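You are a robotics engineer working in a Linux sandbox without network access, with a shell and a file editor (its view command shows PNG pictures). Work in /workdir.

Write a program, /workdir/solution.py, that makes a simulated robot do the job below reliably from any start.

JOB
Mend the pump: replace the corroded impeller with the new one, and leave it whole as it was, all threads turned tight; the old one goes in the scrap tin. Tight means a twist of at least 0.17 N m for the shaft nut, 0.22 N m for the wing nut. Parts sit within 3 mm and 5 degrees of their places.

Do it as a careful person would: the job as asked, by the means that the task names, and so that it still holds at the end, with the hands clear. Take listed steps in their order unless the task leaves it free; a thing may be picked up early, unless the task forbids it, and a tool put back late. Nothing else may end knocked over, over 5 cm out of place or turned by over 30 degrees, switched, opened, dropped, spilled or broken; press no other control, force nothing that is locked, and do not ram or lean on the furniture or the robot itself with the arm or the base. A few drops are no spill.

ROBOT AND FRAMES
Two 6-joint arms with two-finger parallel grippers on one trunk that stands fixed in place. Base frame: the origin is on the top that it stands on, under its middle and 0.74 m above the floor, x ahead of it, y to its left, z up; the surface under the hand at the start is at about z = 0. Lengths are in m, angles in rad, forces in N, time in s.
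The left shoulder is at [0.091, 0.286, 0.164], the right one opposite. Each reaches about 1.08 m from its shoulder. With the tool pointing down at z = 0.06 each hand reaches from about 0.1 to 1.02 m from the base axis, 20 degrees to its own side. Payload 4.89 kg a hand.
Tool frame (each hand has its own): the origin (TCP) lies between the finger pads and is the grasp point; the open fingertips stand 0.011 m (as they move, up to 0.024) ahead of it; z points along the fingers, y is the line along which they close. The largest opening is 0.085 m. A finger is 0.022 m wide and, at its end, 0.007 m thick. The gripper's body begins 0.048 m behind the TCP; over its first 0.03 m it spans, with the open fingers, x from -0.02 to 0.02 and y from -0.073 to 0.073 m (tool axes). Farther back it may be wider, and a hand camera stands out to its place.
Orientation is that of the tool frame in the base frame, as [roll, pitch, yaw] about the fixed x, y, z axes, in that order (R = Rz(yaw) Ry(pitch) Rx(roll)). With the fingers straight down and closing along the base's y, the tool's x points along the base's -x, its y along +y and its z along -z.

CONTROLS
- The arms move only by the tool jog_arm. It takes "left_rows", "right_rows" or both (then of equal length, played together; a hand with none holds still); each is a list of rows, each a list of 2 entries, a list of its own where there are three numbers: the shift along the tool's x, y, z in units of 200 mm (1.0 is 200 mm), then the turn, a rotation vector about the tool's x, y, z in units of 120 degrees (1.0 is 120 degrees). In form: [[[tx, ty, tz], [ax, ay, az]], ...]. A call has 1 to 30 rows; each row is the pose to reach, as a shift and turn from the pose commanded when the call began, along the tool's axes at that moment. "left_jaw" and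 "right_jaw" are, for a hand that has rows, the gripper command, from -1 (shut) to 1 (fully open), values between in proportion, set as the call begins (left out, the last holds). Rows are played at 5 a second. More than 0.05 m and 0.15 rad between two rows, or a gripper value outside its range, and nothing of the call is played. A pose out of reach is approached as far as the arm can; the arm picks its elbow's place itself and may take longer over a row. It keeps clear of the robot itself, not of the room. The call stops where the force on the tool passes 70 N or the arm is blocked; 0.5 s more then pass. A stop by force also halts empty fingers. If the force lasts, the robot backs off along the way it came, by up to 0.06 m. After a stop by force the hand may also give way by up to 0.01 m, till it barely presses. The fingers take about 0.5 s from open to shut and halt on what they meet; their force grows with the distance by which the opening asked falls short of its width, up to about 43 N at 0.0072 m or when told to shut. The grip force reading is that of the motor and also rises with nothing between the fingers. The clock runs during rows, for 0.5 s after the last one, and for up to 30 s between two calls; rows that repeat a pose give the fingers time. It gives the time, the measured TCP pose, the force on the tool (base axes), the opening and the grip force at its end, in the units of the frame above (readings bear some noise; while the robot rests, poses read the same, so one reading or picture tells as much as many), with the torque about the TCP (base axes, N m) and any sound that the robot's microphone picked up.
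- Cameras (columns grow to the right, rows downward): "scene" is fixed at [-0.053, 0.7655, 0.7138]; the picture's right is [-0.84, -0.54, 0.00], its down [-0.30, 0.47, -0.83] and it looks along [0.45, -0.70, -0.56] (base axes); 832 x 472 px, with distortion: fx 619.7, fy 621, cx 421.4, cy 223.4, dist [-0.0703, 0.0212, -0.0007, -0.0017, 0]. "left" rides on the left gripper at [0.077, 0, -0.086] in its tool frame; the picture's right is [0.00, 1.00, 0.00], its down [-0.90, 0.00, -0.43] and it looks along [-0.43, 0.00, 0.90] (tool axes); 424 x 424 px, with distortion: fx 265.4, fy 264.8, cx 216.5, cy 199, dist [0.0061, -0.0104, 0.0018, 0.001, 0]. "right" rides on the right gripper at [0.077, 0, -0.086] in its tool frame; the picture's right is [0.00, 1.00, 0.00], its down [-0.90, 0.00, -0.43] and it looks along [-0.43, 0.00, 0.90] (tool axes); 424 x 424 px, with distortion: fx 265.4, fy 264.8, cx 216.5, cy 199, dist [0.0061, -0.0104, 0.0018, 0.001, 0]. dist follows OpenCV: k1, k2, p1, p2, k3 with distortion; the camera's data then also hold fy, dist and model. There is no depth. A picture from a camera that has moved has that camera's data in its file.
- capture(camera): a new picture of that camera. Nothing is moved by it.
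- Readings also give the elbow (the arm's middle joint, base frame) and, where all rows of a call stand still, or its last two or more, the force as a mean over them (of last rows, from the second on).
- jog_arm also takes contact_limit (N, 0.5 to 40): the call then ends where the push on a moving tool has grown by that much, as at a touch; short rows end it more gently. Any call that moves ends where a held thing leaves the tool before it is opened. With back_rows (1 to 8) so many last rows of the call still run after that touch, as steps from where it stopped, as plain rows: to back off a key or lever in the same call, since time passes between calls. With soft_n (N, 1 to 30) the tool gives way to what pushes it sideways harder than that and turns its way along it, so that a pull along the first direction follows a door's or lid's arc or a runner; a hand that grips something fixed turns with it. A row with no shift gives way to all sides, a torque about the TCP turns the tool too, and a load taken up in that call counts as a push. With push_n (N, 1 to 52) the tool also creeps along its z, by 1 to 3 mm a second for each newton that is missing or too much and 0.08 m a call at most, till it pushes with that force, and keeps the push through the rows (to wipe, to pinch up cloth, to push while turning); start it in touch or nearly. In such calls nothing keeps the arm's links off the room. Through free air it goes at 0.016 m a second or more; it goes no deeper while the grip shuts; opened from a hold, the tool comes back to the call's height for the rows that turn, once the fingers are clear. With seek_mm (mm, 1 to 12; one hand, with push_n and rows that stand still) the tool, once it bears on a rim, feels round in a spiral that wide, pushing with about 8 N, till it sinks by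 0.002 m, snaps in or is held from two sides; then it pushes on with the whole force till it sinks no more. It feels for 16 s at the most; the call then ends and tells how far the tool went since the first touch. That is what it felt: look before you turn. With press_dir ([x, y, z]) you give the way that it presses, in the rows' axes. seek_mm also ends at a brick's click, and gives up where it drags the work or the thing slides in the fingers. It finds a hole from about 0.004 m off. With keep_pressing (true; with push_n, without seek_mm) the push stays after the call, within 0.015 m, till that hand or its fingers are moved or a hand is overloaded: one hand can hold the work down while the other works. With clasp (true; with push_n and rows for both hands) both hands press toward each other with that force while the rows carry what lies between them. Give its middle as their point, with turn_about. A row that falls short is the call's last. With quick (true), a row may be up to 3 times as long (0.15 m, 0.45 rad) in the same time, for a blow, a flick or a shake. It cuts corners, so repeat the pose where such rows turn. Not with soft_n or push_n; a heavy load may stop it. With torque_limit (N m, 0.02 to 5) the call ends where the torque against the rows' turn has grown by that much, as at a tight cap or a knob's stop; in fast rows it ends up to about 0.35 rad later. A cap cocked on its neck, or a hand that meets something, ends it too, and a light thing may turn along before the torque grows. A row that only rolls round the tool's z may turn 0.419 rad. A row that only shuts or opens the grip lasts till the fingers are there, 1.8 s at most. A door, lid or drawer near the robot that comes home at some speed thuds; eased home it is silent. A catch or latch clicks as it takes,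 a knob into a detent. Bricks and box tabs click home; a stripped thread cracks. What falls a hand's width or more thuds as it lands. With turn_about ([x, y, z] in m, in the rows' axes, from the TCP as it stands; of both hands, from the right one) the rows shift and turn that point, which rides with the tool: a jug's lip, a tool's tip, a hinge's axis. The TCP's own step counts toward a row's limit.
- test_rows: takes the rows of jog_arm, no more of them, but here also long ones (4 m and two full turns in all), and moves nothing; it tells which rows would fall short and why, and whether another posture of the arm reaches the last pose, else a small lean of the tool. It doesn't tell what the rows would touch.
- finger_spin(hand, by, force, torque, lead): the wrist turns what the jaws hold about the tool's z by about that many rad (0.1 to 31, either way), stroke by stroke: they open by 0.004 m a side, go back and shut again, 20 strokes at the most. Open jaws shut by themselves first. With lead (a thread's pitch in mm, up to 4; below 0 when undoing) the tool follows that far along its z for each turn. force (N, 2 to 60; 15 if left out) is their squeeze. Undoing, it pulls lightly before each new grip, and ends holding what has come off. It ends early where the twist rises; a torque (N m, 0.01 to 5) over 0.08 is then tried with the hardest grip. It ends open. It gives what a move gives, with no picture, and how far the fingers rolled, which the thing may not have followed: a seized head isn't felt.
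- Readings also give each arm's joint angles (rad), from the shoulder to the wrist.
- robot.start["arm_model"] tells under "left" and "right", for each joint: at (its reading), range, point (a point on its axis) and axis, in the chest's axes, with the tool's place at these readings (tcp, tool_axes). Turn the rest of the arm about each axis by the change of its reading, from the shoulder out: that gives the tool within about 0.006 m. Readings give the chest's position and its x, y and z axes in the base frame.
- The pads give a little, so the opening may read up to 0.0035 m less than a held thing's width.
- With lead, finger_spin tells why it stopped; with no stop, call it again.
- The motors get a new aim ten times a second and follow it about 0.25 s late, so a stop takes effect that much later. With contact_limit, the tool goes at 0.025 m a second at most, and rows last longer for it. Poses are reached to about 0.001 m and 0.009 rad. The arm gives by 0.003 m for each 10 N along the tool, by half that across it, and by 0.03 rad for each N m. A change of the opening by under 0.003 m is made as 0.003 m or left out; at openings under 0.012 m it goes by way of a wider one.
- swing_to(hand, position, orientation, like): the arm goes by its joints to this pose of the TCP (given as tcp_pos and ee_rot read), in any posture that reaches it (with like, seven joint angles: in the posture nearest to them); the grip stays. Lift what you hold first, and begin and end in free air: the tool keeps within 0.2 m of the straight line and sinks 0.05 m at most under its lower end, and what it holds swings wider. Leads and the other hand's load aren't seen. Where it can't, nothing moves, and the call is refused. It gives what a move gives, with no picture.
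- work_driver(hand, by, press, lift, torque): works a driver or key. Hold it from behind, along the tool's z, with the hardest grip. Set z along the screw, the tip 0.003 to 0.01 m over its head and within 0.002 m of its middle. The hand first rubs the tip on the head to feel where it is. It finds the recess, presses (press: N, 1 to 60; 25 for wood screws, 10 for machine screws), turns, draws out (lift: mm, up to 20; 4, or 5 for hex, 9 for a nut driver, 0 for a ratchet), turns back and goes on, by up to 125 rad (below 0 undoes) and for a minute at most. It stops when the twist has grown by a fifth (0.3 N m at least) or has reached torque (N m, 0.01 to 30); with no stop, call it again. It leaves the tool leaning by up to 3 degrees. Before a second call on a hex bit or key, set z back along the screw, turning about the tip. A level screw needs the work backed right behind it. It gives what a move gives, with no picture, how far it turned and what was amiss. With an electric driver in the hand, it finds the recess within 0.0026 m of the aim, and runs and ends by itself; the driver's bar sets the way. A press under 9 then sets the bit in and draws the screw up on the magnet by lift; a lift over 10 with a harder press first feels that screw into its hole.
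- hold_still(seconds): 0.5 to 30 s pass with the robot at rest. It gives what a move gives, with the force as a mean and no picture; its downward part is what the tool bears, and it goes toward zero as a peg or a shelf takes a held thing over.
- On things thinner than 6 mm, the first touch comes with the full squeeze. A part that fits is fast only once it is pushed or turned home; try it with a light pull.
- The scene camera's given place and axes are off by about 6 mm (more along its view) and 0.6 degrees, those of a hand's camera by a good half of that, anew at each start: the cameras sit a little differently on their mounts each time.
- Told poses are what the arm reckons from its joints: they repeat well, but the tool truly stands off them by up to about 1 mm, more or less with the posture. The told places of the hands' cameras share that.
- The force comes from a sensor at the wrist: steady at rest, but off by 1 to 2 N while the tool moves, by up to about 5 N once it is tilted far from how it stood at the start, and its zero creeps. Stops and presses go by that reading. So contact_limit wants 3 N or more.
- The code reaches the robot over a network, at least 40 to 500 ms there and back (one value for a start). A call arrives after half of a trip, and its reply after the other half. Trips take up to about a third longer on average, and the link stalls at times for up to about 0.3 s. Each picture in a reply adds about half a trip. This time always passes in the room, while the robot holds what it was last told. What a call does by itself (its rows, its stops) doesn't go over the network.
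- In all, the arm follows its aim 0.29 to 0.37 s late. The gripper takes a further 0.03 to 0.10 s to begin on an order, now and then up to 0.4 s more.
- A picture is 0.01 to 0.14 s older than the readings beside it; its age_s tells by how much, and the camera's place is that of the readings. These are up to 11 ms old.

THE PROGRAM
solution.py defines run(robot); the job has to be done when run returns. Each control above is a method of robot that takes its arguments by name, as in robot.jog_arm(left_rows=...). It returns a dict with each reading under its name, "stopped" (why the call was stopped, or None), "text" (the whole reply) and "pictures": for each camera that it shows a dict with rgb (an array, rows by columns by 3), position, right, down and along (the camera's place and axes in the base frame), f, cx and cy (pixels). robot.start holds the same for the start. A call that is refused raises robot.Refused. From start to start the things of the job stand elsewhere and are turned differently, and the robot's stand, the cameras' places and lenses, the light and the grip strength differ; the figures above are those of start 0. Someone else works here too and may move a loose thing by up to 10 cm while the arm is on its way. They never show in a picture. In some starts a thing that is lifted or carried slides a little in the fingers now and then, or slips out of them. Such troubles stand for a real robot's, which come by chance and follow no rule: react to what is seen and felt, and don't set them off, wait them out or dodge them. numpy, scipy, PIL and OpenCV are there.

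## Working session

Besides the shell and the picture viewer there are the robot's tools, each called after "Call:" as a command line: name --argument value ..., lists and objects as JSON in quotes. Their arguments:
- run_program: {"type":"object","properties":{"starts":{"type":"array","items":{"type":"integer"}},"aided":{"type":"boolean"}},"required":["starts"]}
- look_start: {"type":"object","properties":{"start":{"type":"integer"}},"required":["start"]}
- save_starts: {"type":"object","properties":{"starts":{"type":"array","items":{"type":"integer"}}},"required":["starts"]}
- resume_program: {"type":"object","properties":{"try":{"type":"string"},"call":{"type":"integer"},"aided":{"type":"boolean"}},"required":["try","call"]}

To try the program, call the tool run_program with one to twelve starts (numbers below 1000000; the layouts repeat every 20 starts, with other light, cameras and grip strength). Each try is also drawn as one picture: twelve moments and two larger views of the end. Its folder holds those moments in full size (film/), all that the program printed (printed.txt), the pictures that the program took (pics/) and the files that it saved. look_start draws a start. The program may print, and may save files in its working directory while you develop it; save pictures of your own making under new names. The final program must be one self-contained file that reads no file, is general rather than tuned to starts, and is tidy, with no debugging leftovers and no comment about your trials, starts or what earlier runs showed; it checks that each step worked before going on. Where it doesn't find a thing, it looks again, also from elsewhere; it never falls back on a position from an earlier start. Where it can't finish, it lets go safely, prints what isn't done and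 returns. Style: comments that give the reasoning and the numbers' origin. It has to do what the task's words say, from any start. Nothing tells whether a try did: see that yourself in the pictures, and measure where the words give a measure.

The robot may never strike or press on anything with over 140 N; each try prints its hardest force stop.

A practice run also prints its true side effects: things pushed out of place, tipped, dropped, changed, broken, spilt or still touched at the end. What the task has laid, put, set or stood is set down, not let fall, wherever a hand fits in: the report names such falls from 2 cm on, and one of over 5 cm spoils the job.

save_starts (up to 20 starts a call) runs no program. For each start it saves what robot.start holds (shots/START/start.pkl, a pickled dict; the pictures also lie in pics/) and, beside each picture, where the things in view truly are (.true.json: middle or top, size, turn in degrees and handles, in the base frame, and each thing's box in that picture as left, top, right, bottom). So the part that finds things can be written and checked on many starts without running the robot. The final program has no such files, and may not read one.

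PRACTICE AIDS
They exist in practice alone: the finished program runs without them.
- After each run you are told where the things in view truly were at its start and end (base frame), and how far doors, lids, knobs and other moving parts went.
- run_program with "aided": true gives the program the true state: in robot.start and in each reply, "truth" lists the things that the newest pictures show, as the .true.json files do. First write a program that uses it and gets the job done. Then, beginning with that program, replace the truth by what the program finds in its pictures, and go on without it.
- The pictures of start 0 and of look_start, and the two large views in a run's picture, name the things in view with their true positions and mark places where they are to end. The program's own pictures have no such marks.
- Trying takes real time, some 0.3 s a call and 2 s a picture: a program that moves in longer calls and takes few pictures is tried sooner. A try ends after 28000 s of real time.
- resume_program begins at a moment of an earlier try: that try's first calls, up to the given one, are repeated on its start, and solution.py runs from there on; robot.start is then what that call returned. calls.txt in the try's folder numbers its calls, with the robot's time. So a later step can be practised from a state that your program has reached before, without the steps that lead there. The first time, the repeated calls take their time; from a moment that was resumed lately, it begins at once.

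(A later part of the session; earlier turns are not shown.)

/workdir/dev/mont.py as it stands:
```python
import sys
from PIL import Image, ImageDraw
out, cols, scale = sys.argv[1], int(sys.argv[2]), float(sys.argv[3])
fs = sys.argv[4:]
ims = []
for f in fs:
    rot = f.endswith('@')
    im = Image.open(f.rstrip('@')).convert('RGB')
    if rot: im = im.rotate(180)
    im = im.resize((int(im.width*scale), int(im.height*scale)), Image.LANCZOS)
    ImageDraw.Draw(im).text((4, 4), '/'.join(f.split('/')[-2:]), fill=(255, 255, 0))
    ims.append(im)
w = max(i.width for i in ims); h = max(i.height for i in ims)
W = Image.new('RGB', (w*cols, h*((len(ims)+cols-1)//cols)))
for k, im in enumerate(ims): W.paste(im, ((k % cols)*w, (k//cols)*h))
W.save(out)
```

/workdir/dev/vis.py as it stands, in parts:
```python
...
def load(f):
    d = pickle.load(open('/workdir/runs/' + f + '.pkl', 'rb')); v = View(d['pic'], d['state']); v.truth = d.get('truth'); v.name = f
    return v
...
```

```bash
cd /workdir; cat runs/012_start20/printed.txt runs/012_start31/printed.txt | cut -c1-190
```

```text
arrive   [-0.5 -0.5  0.5] rot [-1.8  0.5 -1.4] cmd [0. 0. 0.] -0.0 [ 0.478 -0.386  0.     2.098  1.712  1.567  0.775]
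hold     [-0.6 -0.5  0.5] rot [-1.8  0.5 -1.4] cmd [0. 0. 0.] -0.0 [ 0.478 -0.386  0.     2.098  1.712  1.567  0.775]
corr     [0.4 0.7 0.4] rot [-1.8  0.5 -1.4] cmd [0.6 0.5 0. ] 1.4 [ 0.473 -0.386  0.     2.1    1.712  1.567  0.771]
corr     [-0.7 -0.3  0.2] rot [-1.8  0.5 -1.4] cmd [ 0.2 -0.2  0. ] 2.8 [ 0.478 -0.386  0.     2.098  1.712  1.567  0.775]
corr     [ 0.4 -0.5  0.1] rot [-1.8  0.5 -1.4] cmd [0.9 0.1 0. ] 4.2 [ 0.476 -0.384  0.     2.098  1.714  1.567  0.775]
corr     [0.5 0.8 0.3] rot [-2.1  1.4  7.6] cmd [0.5 0.6 0. ] 5.6 [ 0.473 -0.387  0.     2.1    1.712  1.567  0.78 ]
down     [ 0.4  0.5 -5.8] rot [-2.1  1.4  7.6] cmd [ 0.5  0.6 -6. ] 5.6 [ 0.473 -0.384  0.     2.114  1.73   1.567  0.78 ]
updown   [-0.4 -0.1  0. ] rot [-2.1  1.4 -1.4] cmd [0.1 0.1 0. ] -2.0 [ 0.476 -0.387  0.     2.1    1.712  1.567  0.775]
updown   [0.3 0.1 0.3] rot [-2.1  1.4 -1.4] cmd [0.5 0.2 0. ] -0.6 [ 0.475 -0.386  0.     2.098  1.712  1.567  0.773]
updown   [0.2 0.1 0.4] rot [-2.1  1.4 -1.4] cmd [0.2 0.1 0. ] 0.8 [ 0.475 -0.386  0.     2.098  1.712  1.567  0.773]
down     [ 0.2 -0.1 -6. ] rot [-2.1  1.4 -1.4] cmd [ 0.2  0.1 -6. ] 0.8 [ 0.475 -0.382  0.     2.112  1.73   1.567  0.773]
arrive   [-0.4 -0.1  0.1] rot [ 0.   1.6 -3.2] cmd [0. 0. 0.] -0.0 [ 0.391 -0.239  0.     2.     1.759  1.571  1.958]
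hold     [-0.4 -0.1  0.3] rot [ 0.   1.6 -3.2] cmd [0. 0. 0.] -0.0 [ 0.391 -0.239  0.     2.     1.759  1.571  1.958]
corr     [-0.4 -0.1  0.3] rot [ 0.   1.6 -3.2] cmd [0.4 0.1 0. ] 3.2 [ 0.391 -0.239  0.     2.     1.759  1.571  1.958]
corr     [ 0.8 -0.1  0.4] rot [-0.   1.6  5.8] cmd [0.8 0.2 0. ] 6.4 [ 0.389 -0.237  0.     1.998  1.759  1.571  1.967]
corr     [ 0.  -0.2  0.4] rot [ 0.   1.6 -3.2] cmd [0.  0.3 0. ] 0.6 [ 0.391 -0.239  0.     2.     1.759  1.571  1.958]
corr     [-0.2  0.4  0.4] rot [ 0.   1.6 -3.2] cmd [0.  0.5 0. ] 3.8 [ 0.389 -0.241  0.     2.002  1.759  1.571  1.958]
down     [ 0.   0.3 -6. ] rot [ 0.   1.6 -3.2] cmd [ 0.   0.5 -6. ] 3.8 [ 0.389 -0.237  0.     2.016  1.777  1.571  1.958]
updown   [-0.5  0.4 -0.1] rot [-0.   1.6  4.8] cmd [0.  0.2 0. ] 7.0 [ 0.389 -0.241  0.     2.002  1.759  1.571  1.967]
updown   [ 0.5 -0.5  0.4] rot [-0.   1.6  4.8] cmd [ 0.5 -0.2  0. ] 2.2 [ 0.391 -0.236  0.     1.998  1.759  1.571  1.967]
updown   [-0.1  0.2  0.2] rot [ 0.   1.6 -3.2] cmd [0.  0.3 0. ] -2.6 [ 0.389 -0.239  0.     2.002  1.759  1.571  1.958]
down     [ 0.   0.1 -5.4] rot [ 0.   1.6 -3.2] cmd [ 0.   0.3 -6. ] -2.6 [ 0.389 -0.236  0.     2.014  1.775  1.571  1.958]
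arrive   [-0.4  0.1  0.5] rot [1.5 1.5 2.4] cmd [0. 0. 0.] 0.0 [ 0.693 -0.297  0.     2.04   1.744  1.571  0.194]
hold     [-0.4  0.2  0.5] rot [1.5 1.5 2.4] cmd [0. 0. 0.] 0.0 [ 0.693 -0.297  0.     2.042  1.744  1.571  0.194]
corr     [-0.4  0.2  0.5] rot [1.5 1.5 2.4] cmd [ 0.4 -0.2  0. ] -2.4 [ 0.693 -0.297  0.     2.042  1.744  1.571  0.194]
corr     [0.8 0.3 0.4] rot [ 1.   0.6 -6.6] cmd [ 0.8 -0.4  0. ] -4.8 [ 0.691 -0.295  0.     2.04   1.744  1.571  0.183]
corr     [-0.5 -1.2  0.5] rot [1.3 1.6 2.4] cmd [ 0.  -0.7  0. ] 1.8 [ 0.695 -0.295  0.     2.04   1.744  1.571  0.197]
corr     [0.6 0.6 0.3] rot [1.3 1.6 2.4] cmd [0.5 0.5 0. ] -0.6 [ 0.689 -0.297  0.     2.042  1.744  1.571  0.192]
down     [ 0.3  0.4 -5.9] rot [1.3 1.6 2.4] cmd [ 0.5  0.5 -6. ] -0.6 [ 0.689 -0.293  0.     2.056  1.759  1.571  0.192]
updown   [-0.8  0.4  0.5] rot [ 0.6  1.9 -5.6] cmd [0.2 0.1 0. ] -3.0 [ 0.691 -0.298  0.     2.042  1.742  1.571  0.185]
updown   [ 0.6 -0.5  0.3] rot [1.3 1.6 2.4] cmd [ 1.  -0.3  0. ] 2.6 [ 0.693 -0.295  0.     2.04   1.744  1.571  0.194]
updown   [0.1 0.3 0.3] rot [1.3 1.6 2.4] cmd [0.4 0.2 0. ] 0.2 [ 0.691 -0.297  0.     2.042  1.744  1.571  0.192]
down     [ 0.1  0.6 -5.7] rot [1.3 1.6 2.4] cmd [ 0.4  0.2 -6. ] 0.2 [ 0.691 -0.293  0.     2.056  1.759  1.571  0.192]
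arrive   [-0.1 -0.2 -0.1] rot [-1.5 -0.5 -1.4] cmd [0. 0. 0.] -0.0 [ 0.393 -0.604  0.     2.206  1.602  1.569  0.691]
hold     [-0.1 -0.2 -0.2] rot [-1.5 -0.5 -1.4] cmd [0. 0. 0.] -0.0 [ 0.393 -0.604  0.     2.206  1.602  1.569  0.691]
corr     [-0.1 -0.2 -0.2] rot [-1.5 -0.5 -1.4] cmd [0.1 0.2 0. ] 1.4 [ 0.393 -0.604  0.     2.206  1.602  1.569  0.691]
corr     [-0.1 -0.2 -0.2] rot [-1.5 -0.5 -1.4] cmd [0.2 0.4 0. ] 2.8 [ 0.393 -0.604  0.     2.206  1.602  1.569  0.691]
corr     [ 0.8  0.4 -0.1] rot [-1.5 -0.5 -1.4] cmd [0.3 0.6 0. ] 4.2 [ 0.389 -0.606  0.     2.206  1.602  1.569  0.688]
corr     [-0.6  0.6 -0.2] rot [-1.5 -0.5  7.6] cmd [-0.5  0.2  0. ] 5.6 [ 0.391 -0.607  0.     2.206  1.6    1.569  0.698]
down     [-0.2  0.4 -5.8] rot [-1.5 -0.5  7.6] cmd [-0.5  0.2 -6. ] 5.6 [ 0.391 -0.606  0.     2.22   1.616  1.569  0.698]
updown   [-0.2 -0.4  0.3] rot [-1.5 -0.5 -1.4] cmd [-0.3 -0.2  0. ] -2.0 [ 0.394 -0.604  0.     2.204  1.602  1.569  0.693]
updown   [0.3 0.5 0.6] rot [-1.5 -0.5 -1.4] cmd [-0.1  0.2  0. ] -0.6 [ 0.389 -0.606  0.     2.204  1.6    1.569  0.688]
updown   [ 0.  -0.6  0.3] rot [-1.5 -0.5 -1.4] cmd [-0.4 -0.3  0. ] 0.9 [ 0.393 -0.604  0.     2.204  1.602  1.569  0.693]
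down     [ 0.2 -0.5 -5.9] rot [-1.5 -0.5 -1.4] cmd [-0.4 -0.3 -6. ] 0.9 [ 0.393 -0.602  0.     2.22   1.618  1.569  0.693]
arrive   [ 0.4 -0.3  0.3] rot [-3.  -0.4 -0.2] cmd [0. 0. 0.] -0.0 [ 0.302 -0.44   0.     2.129  1.691  1.569  1.873]
hold     [ 0.4 -0.3  0.4] rot [-3.  -0.4 -0.2] cmd [0. 0. 0.] -0.0 [ 0.302 -0.44   0.     2.129  1.691  1.569  1.873]
corr     [ 0.4 -0.3  0.4] rot [-3.  -0.4 -0.2] cmd [-0.4  0.3  0. ] 0.2 [ 0.302 -0.44   0.     2.129  1.691  1.569  1.873]
corr     [-0.9  0.6  0.2] rot [-3.  -1.6 -0.2] cmd [-0.8  0.6  0. ] 0.4 [ 0.3   -0.445  0.     2.133  1.689  1.569  1.873]
corr     [ 0.5 -0.2  0.1] rot [-3.  -0.4 -0.2] cmd [0.1 0.  0. ] 0.6 [ 0.302 -0.44   0.     2.129  1.691  1.569  1.873]
corr     [ 0.5 -0.2  0.1] rot [-3.  -0.4 -0.2] cmd [-0.4  0.2  0. ] 0.8 [ 0.302 -0.44   0.     2.129  1.691  1.569  1.873]
down     [-0.2  0.6 -5.8] rot [-3.  -1.6 -0.2] cmd [-0.4  0.2 -6. ] 0.8 [ 0.3   -0.442  0.     2.147  1.707  1.567  1.871]
updown   [ 0.  -0.2  0.3] rot [-3.  -0.4 -0.2] cmd [-0.2 -0.4  0. ] 1.0 [ 0.302 -0.442  0.     2.129  1.689  1.569  1.874]
updown   [ 0.1 -0.2  0. ] rot [-3.  -0.4 -0.2] cmd [-0.2 -0.2  0. ] 1.2 [ 0.302 -0.442  0.     2.131  1.691  1.569  1.874]
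updown   [ 0.1 -0.2  0.2] rot [-3.  -0.4 -0.2] cmd [-0.3  0.   0. ] 1.4 [ 0.302 -0.442  0.     2.131  1.691  1.569  1.874]
down     [ 0.  -0.4 -5.6] rot [-3.  -0.4 -0.2] cmd [-0.3  0.  -6. ] 1.4 [ 0.302 -0.44   0.     2.145  1.707  1.569  1.874]
arrive   [ 0.2  0.5 -0.1] rot [ 2.2 -3.5  1.4] cmd [0. 0. 0.] 0.0 [ 0.67  -0.496  0.     2.159  1.663  1.574  0.171]
hold     [0.2 0.4 0.1] rot [ 2.2 -3.5  1.4] cmd [0. 0. 0.] 0.0 [ 0.67  -0.496  0.     2.159  1.665  1.574  0.171]
corr     [0.2 0.4 0. ] rot [ 2.2 -3.5  1.4] cmd [-0.2 -0.4  0. ] -1.4 [ 0.67  -0.496  0.     2.159  1.665  1.574  0.171]
corr     [-0.5 -0.9 -0.1] rot [ 2.2 -3.5  1.4] cmd [-0.4 -0.8  0. ] -2.8 [ 0.675 -0.494  0.     2.157  1.665  1.574  0.176]
corr     [ 0.1  0.3 -0.3] rot [ 2.2 -3.5  1.4] cmd [0.1 0.1 0. ] -4.2 [ 0.67  -0.496  0.     2.159  1.665  1.574  0.171]
corr     [ 0.1  0.2 -0.4] rot [ 2.7 -2.6 -7.6] cmd [-0.  -0.2  0. ] -5.7 [ 0.67  -0.496  0.     2.159  1.665  1.574  0.162]
down     [ 0.4  0.1 -5.9] rot [ 2.7 -2.6 -7.6] cmd [-0.  -0.2 -6. ] -5.7 [ 0.67  -0.494  0.     2.173  1.681  1.574  0.162]
updown   [-0.5 -0.3  0.3] rot [ 2.2 -3.5  0.4] cmd [-0.4 -0.3  0. ] 1.9 [ 0.674 -0.496  0.     2.157  1.663  1.574  0.173]
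updown   [0.5 0.3 0.3] rot [ 2.2 -3.5  0.4] cmd [0.1 0.  0. ] 1.5 [ 0.67  -0.494  0.     2.157  1.663  1.574  0.171]
updown   [-0.4 -0.1  0.2] rot [ 2.2 -3.5  0.4] cmd [-0.4 -0.3  0. ] 1.1 [ 0.674 -0.496  0.     2.157  1.663  1.574  0.173]
down     [-0.3 -0.4 -6. ] rot [ 2.2 -3.5  0.4] cmd [-0.4 -0.3 -6. ] 1.1 [ 0.674 -0.494  0.     2.173  1.681  1.574  0.175]
```

```bash
cd /workdir; grep -l "head pan" runs/012_*/printed.txt; grep -h TEXT runs/012_*/printed.txt | grep -v "head pan" | cut -c1-250 | sort | uniq -c; python - <<'EOF'
import pickle
for i in range(20):
    s=pickle.load(open('shots/%d/start.pkl'%i,'rb'))
    if 'head' in s['text']: print(i, list(s['pictures']), [k for k in s if 'head' in k], s['pictures']['scene']['position'])
EOF
cd runs; python ../dev/mont.py ../tmp/m1.png 5 0.8 012_start25/survey{0,1,2,3,4,5,6,7,8}.png 012_start25/calib1.png 012_start31/survey{0,1,2,3,4,5,6,7,8}.png 012_start31/calib1.png
```

```text
runs/012_start25/printed.txt
```

View /workdir/tmp/m1.png

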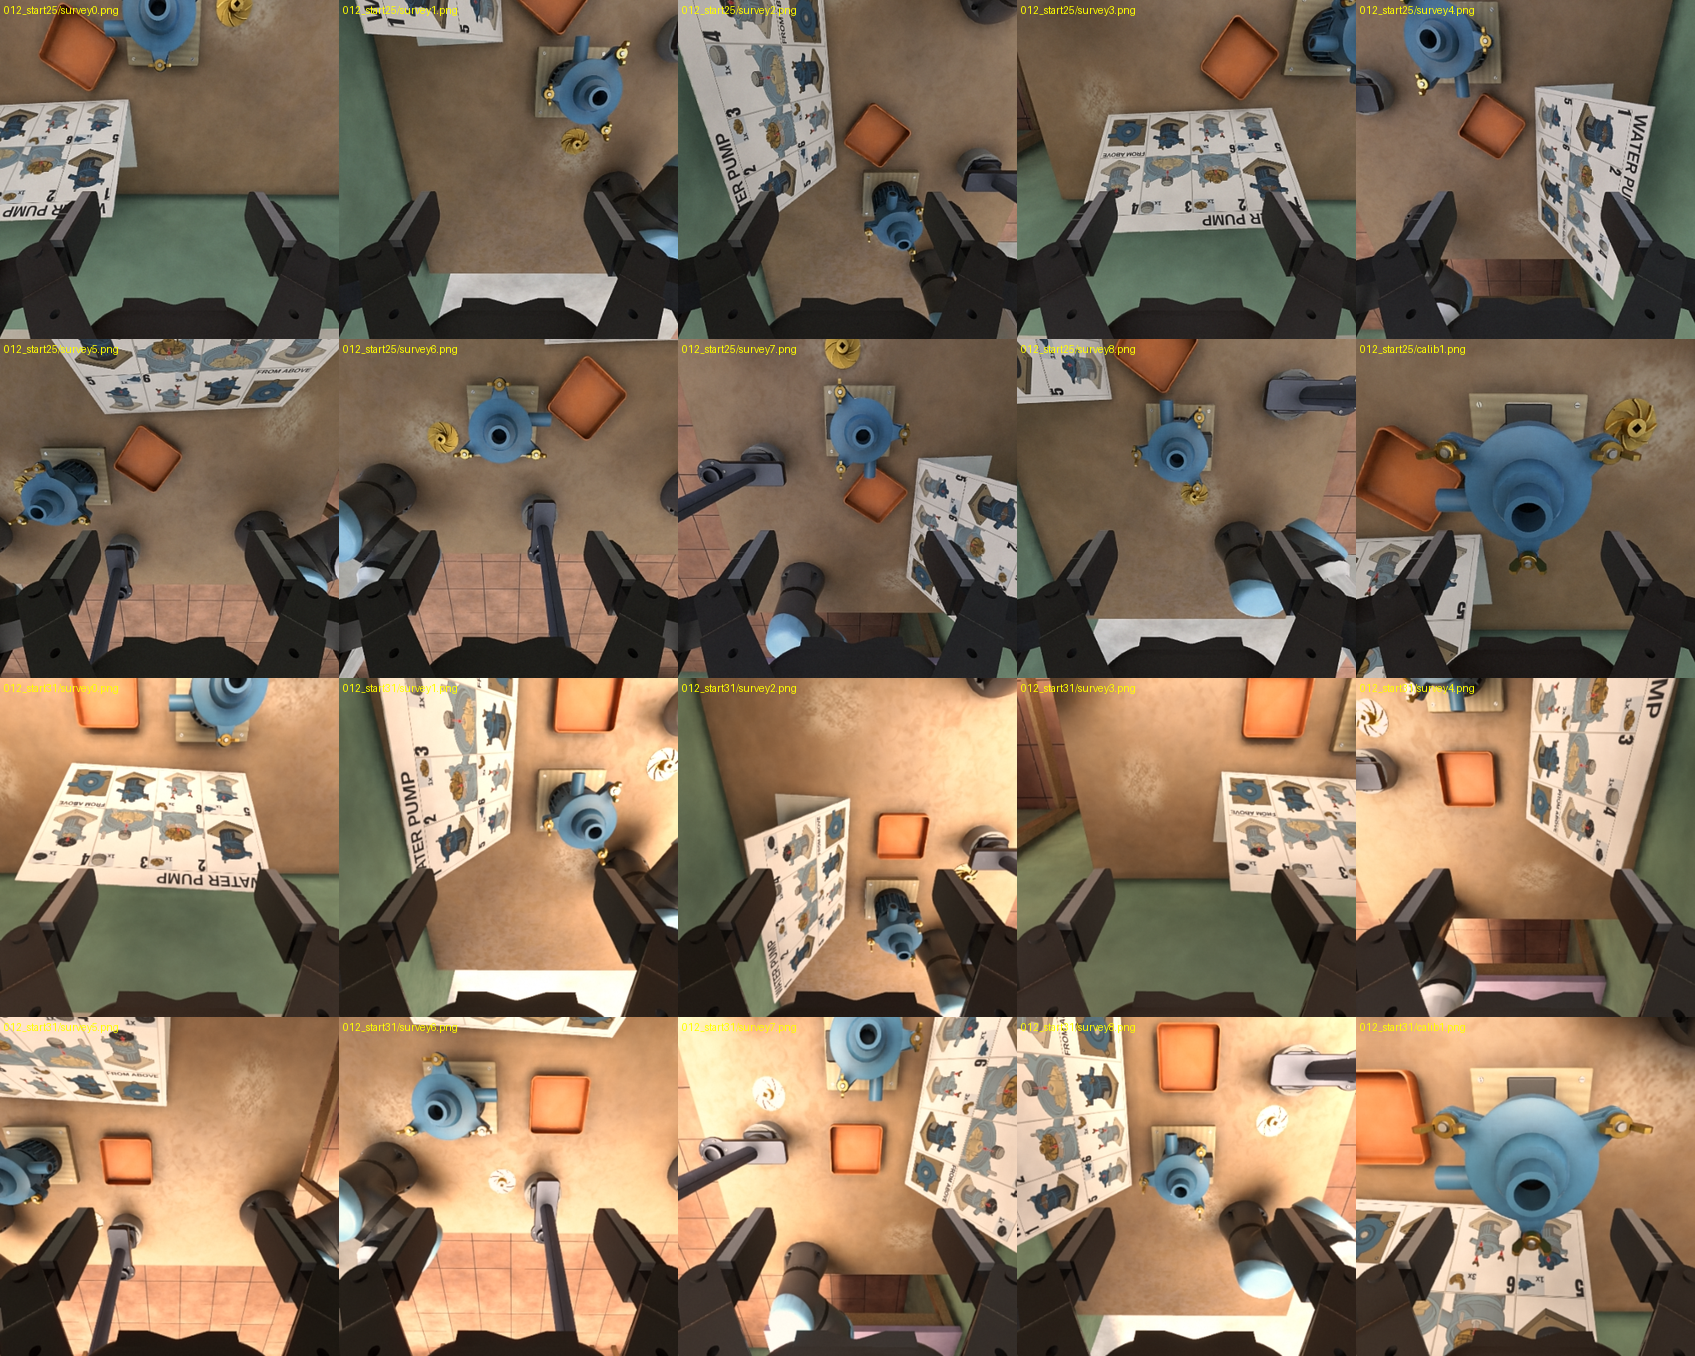

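```bash
cd /workdir/runs; python ../dev/mont.py ../tmp/m1.png 5 0.8 012_start{20,22,27,29,30,32,34,36,38,39}/survey{6,4}.png; grep -c . 012_start25/printed.txt; python - <<'EOF'
import pickle
d=pickle.load(open('012_start25/calib0.pkl','rb'))
print([k for k in d['state']])
EOF
```

```text
83
['stopped', 't', 'left_tcp_pos', 'left_ee_rot', 'left_ft_force', 'left_wrist_torque', 'left_gripper_width', 'left_grip_force', 'left_joint angles', 'left_elbow', 'right_tcp_pos', 'right_ee_rot', 'right_ft_force', 'right_wrist_torque', 'right_gripper_width', 'right_grip_force', 'right_joint angles', 'right_elbow', 'chest position', 'chest axes', 'head pan, tilt', 'arm_model', "right joints allow a turn about the tool's z of", "left joints allow a turn about the tool's z of", 'taken']
```

View /workdir/tmp/m1.png

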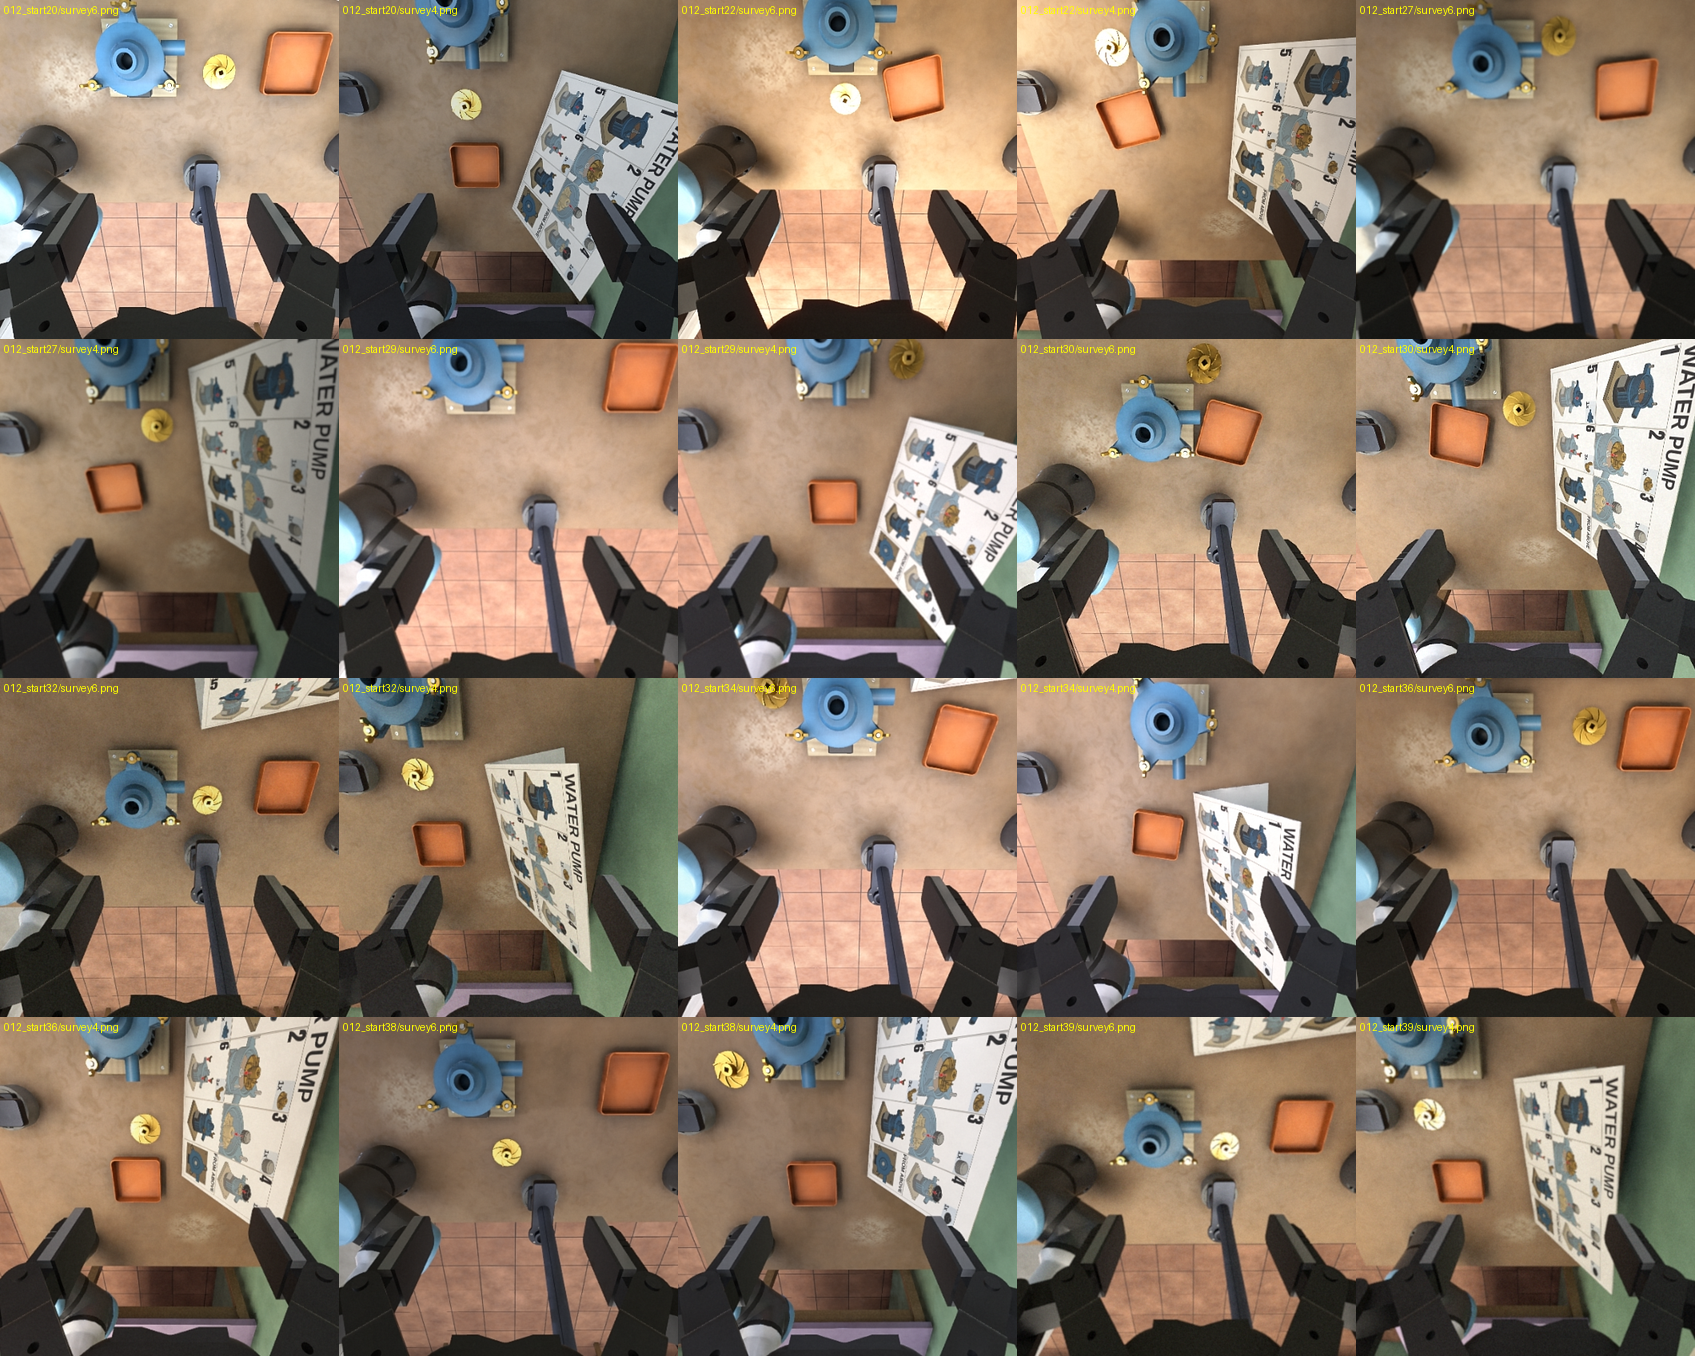

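```bash
cd /workdir; ls; ls dev runs; wc -l dev/*.py; cat dev/lib1.py
```

```text
dev
pics
runs
shots
solution.py
start0
tmp
dev:
crop.py
e1.py
e10.py
e11.py
e2.py
e3.py
e4.py
e5.py
e6.py
e7.py
e8.py
e9.py
lib0.py
lib1.py
mont.py
showreach.py
t1.py
t2.py
vis.py

runs:
002_start0
003_start0
004_start0
005_start1
005_start2
005_start3
006_start0
007_start0
007_start12
008_start0
008_start4
008_start6
008_start7
009_start0
010_start0
011_start0
012_start20
012_start22
012_start25
012_start27
012_start29
012_start30
012_start31
012_start32
012_start34
012_start36
012_start38
012_start39
   14 dev/crop.py
   28 dev/e1.py
   41 dev/e10.py
   27 dev/e11.py
   21 dev/e2.py
   14 dev/e3.py
   29 dev/e4.py
   50 dev/e5.py
   24 dev/e6.py
   57 dev/e7.py
   57 dev/e8.py
   90 dev/e9.py
   78 dev/lib0.py
  109 dev/lib1.py
   16 dev/mont.py
   11 dev/showreach.py
   18 dev/t1.py
   29 dev/t2.py
  111 dev/vis.py
  824 total
import numpy as np, time, pickle, json
from scipy.spatial.transform import Rotation as Rot
from PIL import Image
np.set_printoptions(precision=4, suppress=True, linewidth=200)
PI = np.pi
FLIP = np.diag([-1., 1., -1.])
def Rz(a): return Rot.from_euler('z', a).as_matrix()
def Ry(a): return Rot.from_euler('y', a).as_matrix()
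def down(yaw=0.0, lean=0.0): return Rz(yaw) @ Ry(-lean) @ FLIP
def tip(w): return 0.011 + np.sqrt(0.0575**2 - (0.037 - (0.085 - w) / 2)**2) - 0.044
def wrap(a, per=2 * PI): return (a + per / 2) % per - per / 2
def yaw_of(R): return np.arctan2(-R[0, 1], R[1, 1])

class Arm:
    def __init__(s, bot, name):
        s.bot, s.name = bot, name
        s.sync()
    def sync(s):
        s.cp, s.cR = s.p, s.R
        s.cp = s.cp - s.F * [0.00015, 0.00015, 0.0003]
    p = property(lambda s: np.array(s.bot.last[s.name + '_tcp_pos']))
    R = property(lambda s: Rot.from_euler('xyz', s.bot.last[s.name + '_ee_rot']).as_matrix())
    F = property(lambda s: np.array(s.bot.last[s.name + '_ft_force']))
    T = property(lambda s: np.array(s.bot.last[s.name + '_wrist_torque']))
    w = property(lambda s: s.bot.last[s.name + '_gripper_width'])
    q = property(lambda s: np.array(s.bot.last[s.name + '_joint angles']))
    @property
    def yaw(s):
        y = yaw_of(s.cR); g = s.q[0] - s.q[6] if s.name == 'right' else s.q[6] - s.q[0]
        return g + wrap(y - g)
    def play(s, poses, jaw=None, **kw):
        """absolute poses; at most 30"""
        rows = []; prev = np.zeros(3)
        for p, R in poses:
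            rv = Rot.from_matrix(s.cR.T @ R).as_rotvec(); a = np.linalg.norm(rv)
            if a > 1e-6:
                rv = min([rv + k * 2 * PI * rv / a for k in (-1, 0, 1)], key=lambda v: np.linalg.norm(v - prev))
            prev = rv
            rows.append([(s.cR.T @ (p - s.cp) / 0.2).tolist(), (rv / np.radians(120)).tolist()])
        a = {s.name + '_rows': rows}
        if jaw is not None: a[s.name + '_jaw'] = float(np.clip(jaw / 0.085 * 2 - 1, -1, 1))
        r = s.bot.call('jog_arm', **a, **kw)
        if r['stopped'] or any(k in kw for k in ('push_n', 'soft_n', 'seek_mm')) or 'out of reach' in r['text']: s.sync()
        else: s.cp, s.cR = np.array(poses[-1][0]), poses[-1][1]
        extra(r)
        return r
    def path(s, p=None, yaw=None, lean=0.0, step=0.045, astep=0.14):
        p = s.cp if p is None else np.array(p, float); y0 = s.yaw; yaw = y0 if yaw is None else yaw
        t0 = Rot.from_matrix(down(y0).T @ s.cR).as_rotvec(); t1 = Rot.from_matrix(down(0).T @ down(0, lean)).as_rotvec()
        n = max(1, int(np.ceil(max(np.linalg.norm(p - s.cp) / step, np.hypot(yaw - y0, np.linalg.norm(t1 - t0)) / astep))))
        return [(s.cp + (p - s.cp) * k / n, down(y0 + (yaw - y0) * k / n) @ Rot.from_rotvec(t0 + (t1 - t0) * k / n).as_matrix()) for k in range(1, n + 1)]
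    def move(s, p=None, yaw=None, lean=0.0, step=0.045, astep=0.14, pre=0, hold=0, jaw=None, **kw):
        P = s.path(p, yaw, lean, step, astep); P = [(s.cp, s.cR)] * pre + P + P[-1:] * hold
        for i in range(0, len(P), 30):
            r = s.play(P[i:i + 30], jaw, **kw)
            if r['stopped']: break
        return r
    def grip(s, w, n=3): return s.play([(s.cp, s.cR)] * n, w)
    def show(s, tag=''):
        l = s.bot.last
        e = Rot.from_matrix(s.R @ s.cR.T).as_rotvec()
        print('%-10s #%d t=%.1f' % (tag, s.bot.n, l['t']), 'p', s.p, 'yaw %.3f' % s.yaw, 'm-c', np.round((s.p - s.cp) * 1000, 1), np.round(e * 1000), 'F', s.F, 'T', s.T, 'w', s.w, 'gf', l[s.name + '_grip_force'], l['stopped'] or '')

class Bot:
    def __init__(s, robot):
        s.robot = robot; s.last = dict(robot.start); s.L = Arm(s, 'left'); s.Rr = Arm(s, 'right'); s.n = 0
    def call(s, f, **kw):
        r = getattr(s.robot, f)(**kw); s.n += 1
        s.last.update(r)
        return r
    def snap(s, cam, name, show=None):
        r = s.call('capture', camera=cam)
        pic = r['pictures'][cam]
        Image.fromarray(pic['rgb']).save(name + '.png')
        pickle.dump({'pic': pic, 'truth': r.get('truth'), 'state': {k: v for k, v in s.last.items() if k not in ('pictures', 'text', 'truth')}}, open(name + '.pkl', 'wb'))
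        for t in r.get('truth') or []:
            if show is not None and any(n in t['name'] for n in show):
                print('   T', t['name'], [v for k, v in t.items() if k not in ('box', 'name')])
        return r
def extra(r):
    ls = [l for l in r['text'].split('\n') if not l.startswith(('t:', 'left_', 'right_', 'chest', 'right joints', 'left joints', 'stopped'))]
    if ls: print('   TEXT', ls)
CAM_P = np.array([0.077, 0, -0.086]); CAM_A = np.array([-0.43, 0, 0.903]); CAM_A /= np.linalg.norm(CAM_A)
def look(A, target, dist, yaw, tilt, **kw):
    lean = tilt - np.radians(25.5); R = down(yaw, lean)
    return A.move(np.array(target) - dist * (R @ CAM_A) - R @ CAM_P, yaw, lean, **kw)
def q1_of(p):
    d = np.array(p[:2]) - [0.06, -0.42]
    return np.arctan2(d[1], d[0]) - np.arcsin(0.1333 / np.linalg.norm(d))
def base_of(A): return np.array([0.06, 0.42 if A.name == 'left' else -0.42])
def arc(A, ang, rad=0.45, z=0.45, q6=0.0):
    """swing round the own base to the bearing ang"""
    B = base_of(A); d = A.cp[:2] - B; a0 = np.arctan2(d[1], d[0]); r0 = np.linalg.norm(d); z0 = A.cp[2]; y0 = A.yaw
    sg = 1 if A.name == 'left' else -1
    y1 = ang + sg * np.arcsin(0.1333 / rad) + q6
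    n = int(max(abs(ang - a0) * max(r0, rad) / 0.1, abs(y1 - y0) / 0.3, 2)) + 2
    P = []
    for k in range(1, n + 1):
        u = k / n; v = min(1, 2.5 * u); a = a0 + (ang - a0) * u; r = r0 + (rad - r0) * v
        P.append((np.array([*(B + r * np.array([np.cos(a), np.sin(a)])), z0 + (z - z0) * v]), down(y0 + (y1 - y0) * u)))
    return A.play(P, quick=True)
def test(A, poses):
    rows = []; prev = np.zeros(3)
    for p, R in poses:
        rv = Rot.from_matrix(A.cR.T @ R).as_rotvec(); a = np.linalg.norm(rv)
        if a > 1e-6: rv = min([rv + k * 2 * PI * rv / a for k in (-1, 0, 1)], key=lambda v: np.linalg.norm(v - prev))
        prev = rv
        rows.append([(A.cR.T @ (np.array(p) - A.cp) / 0.2).tolist(), (rv / np.radians(120)).tolist()])
    return A.bot.robot.test_rows(**{A.name + '_rows': rows})
```

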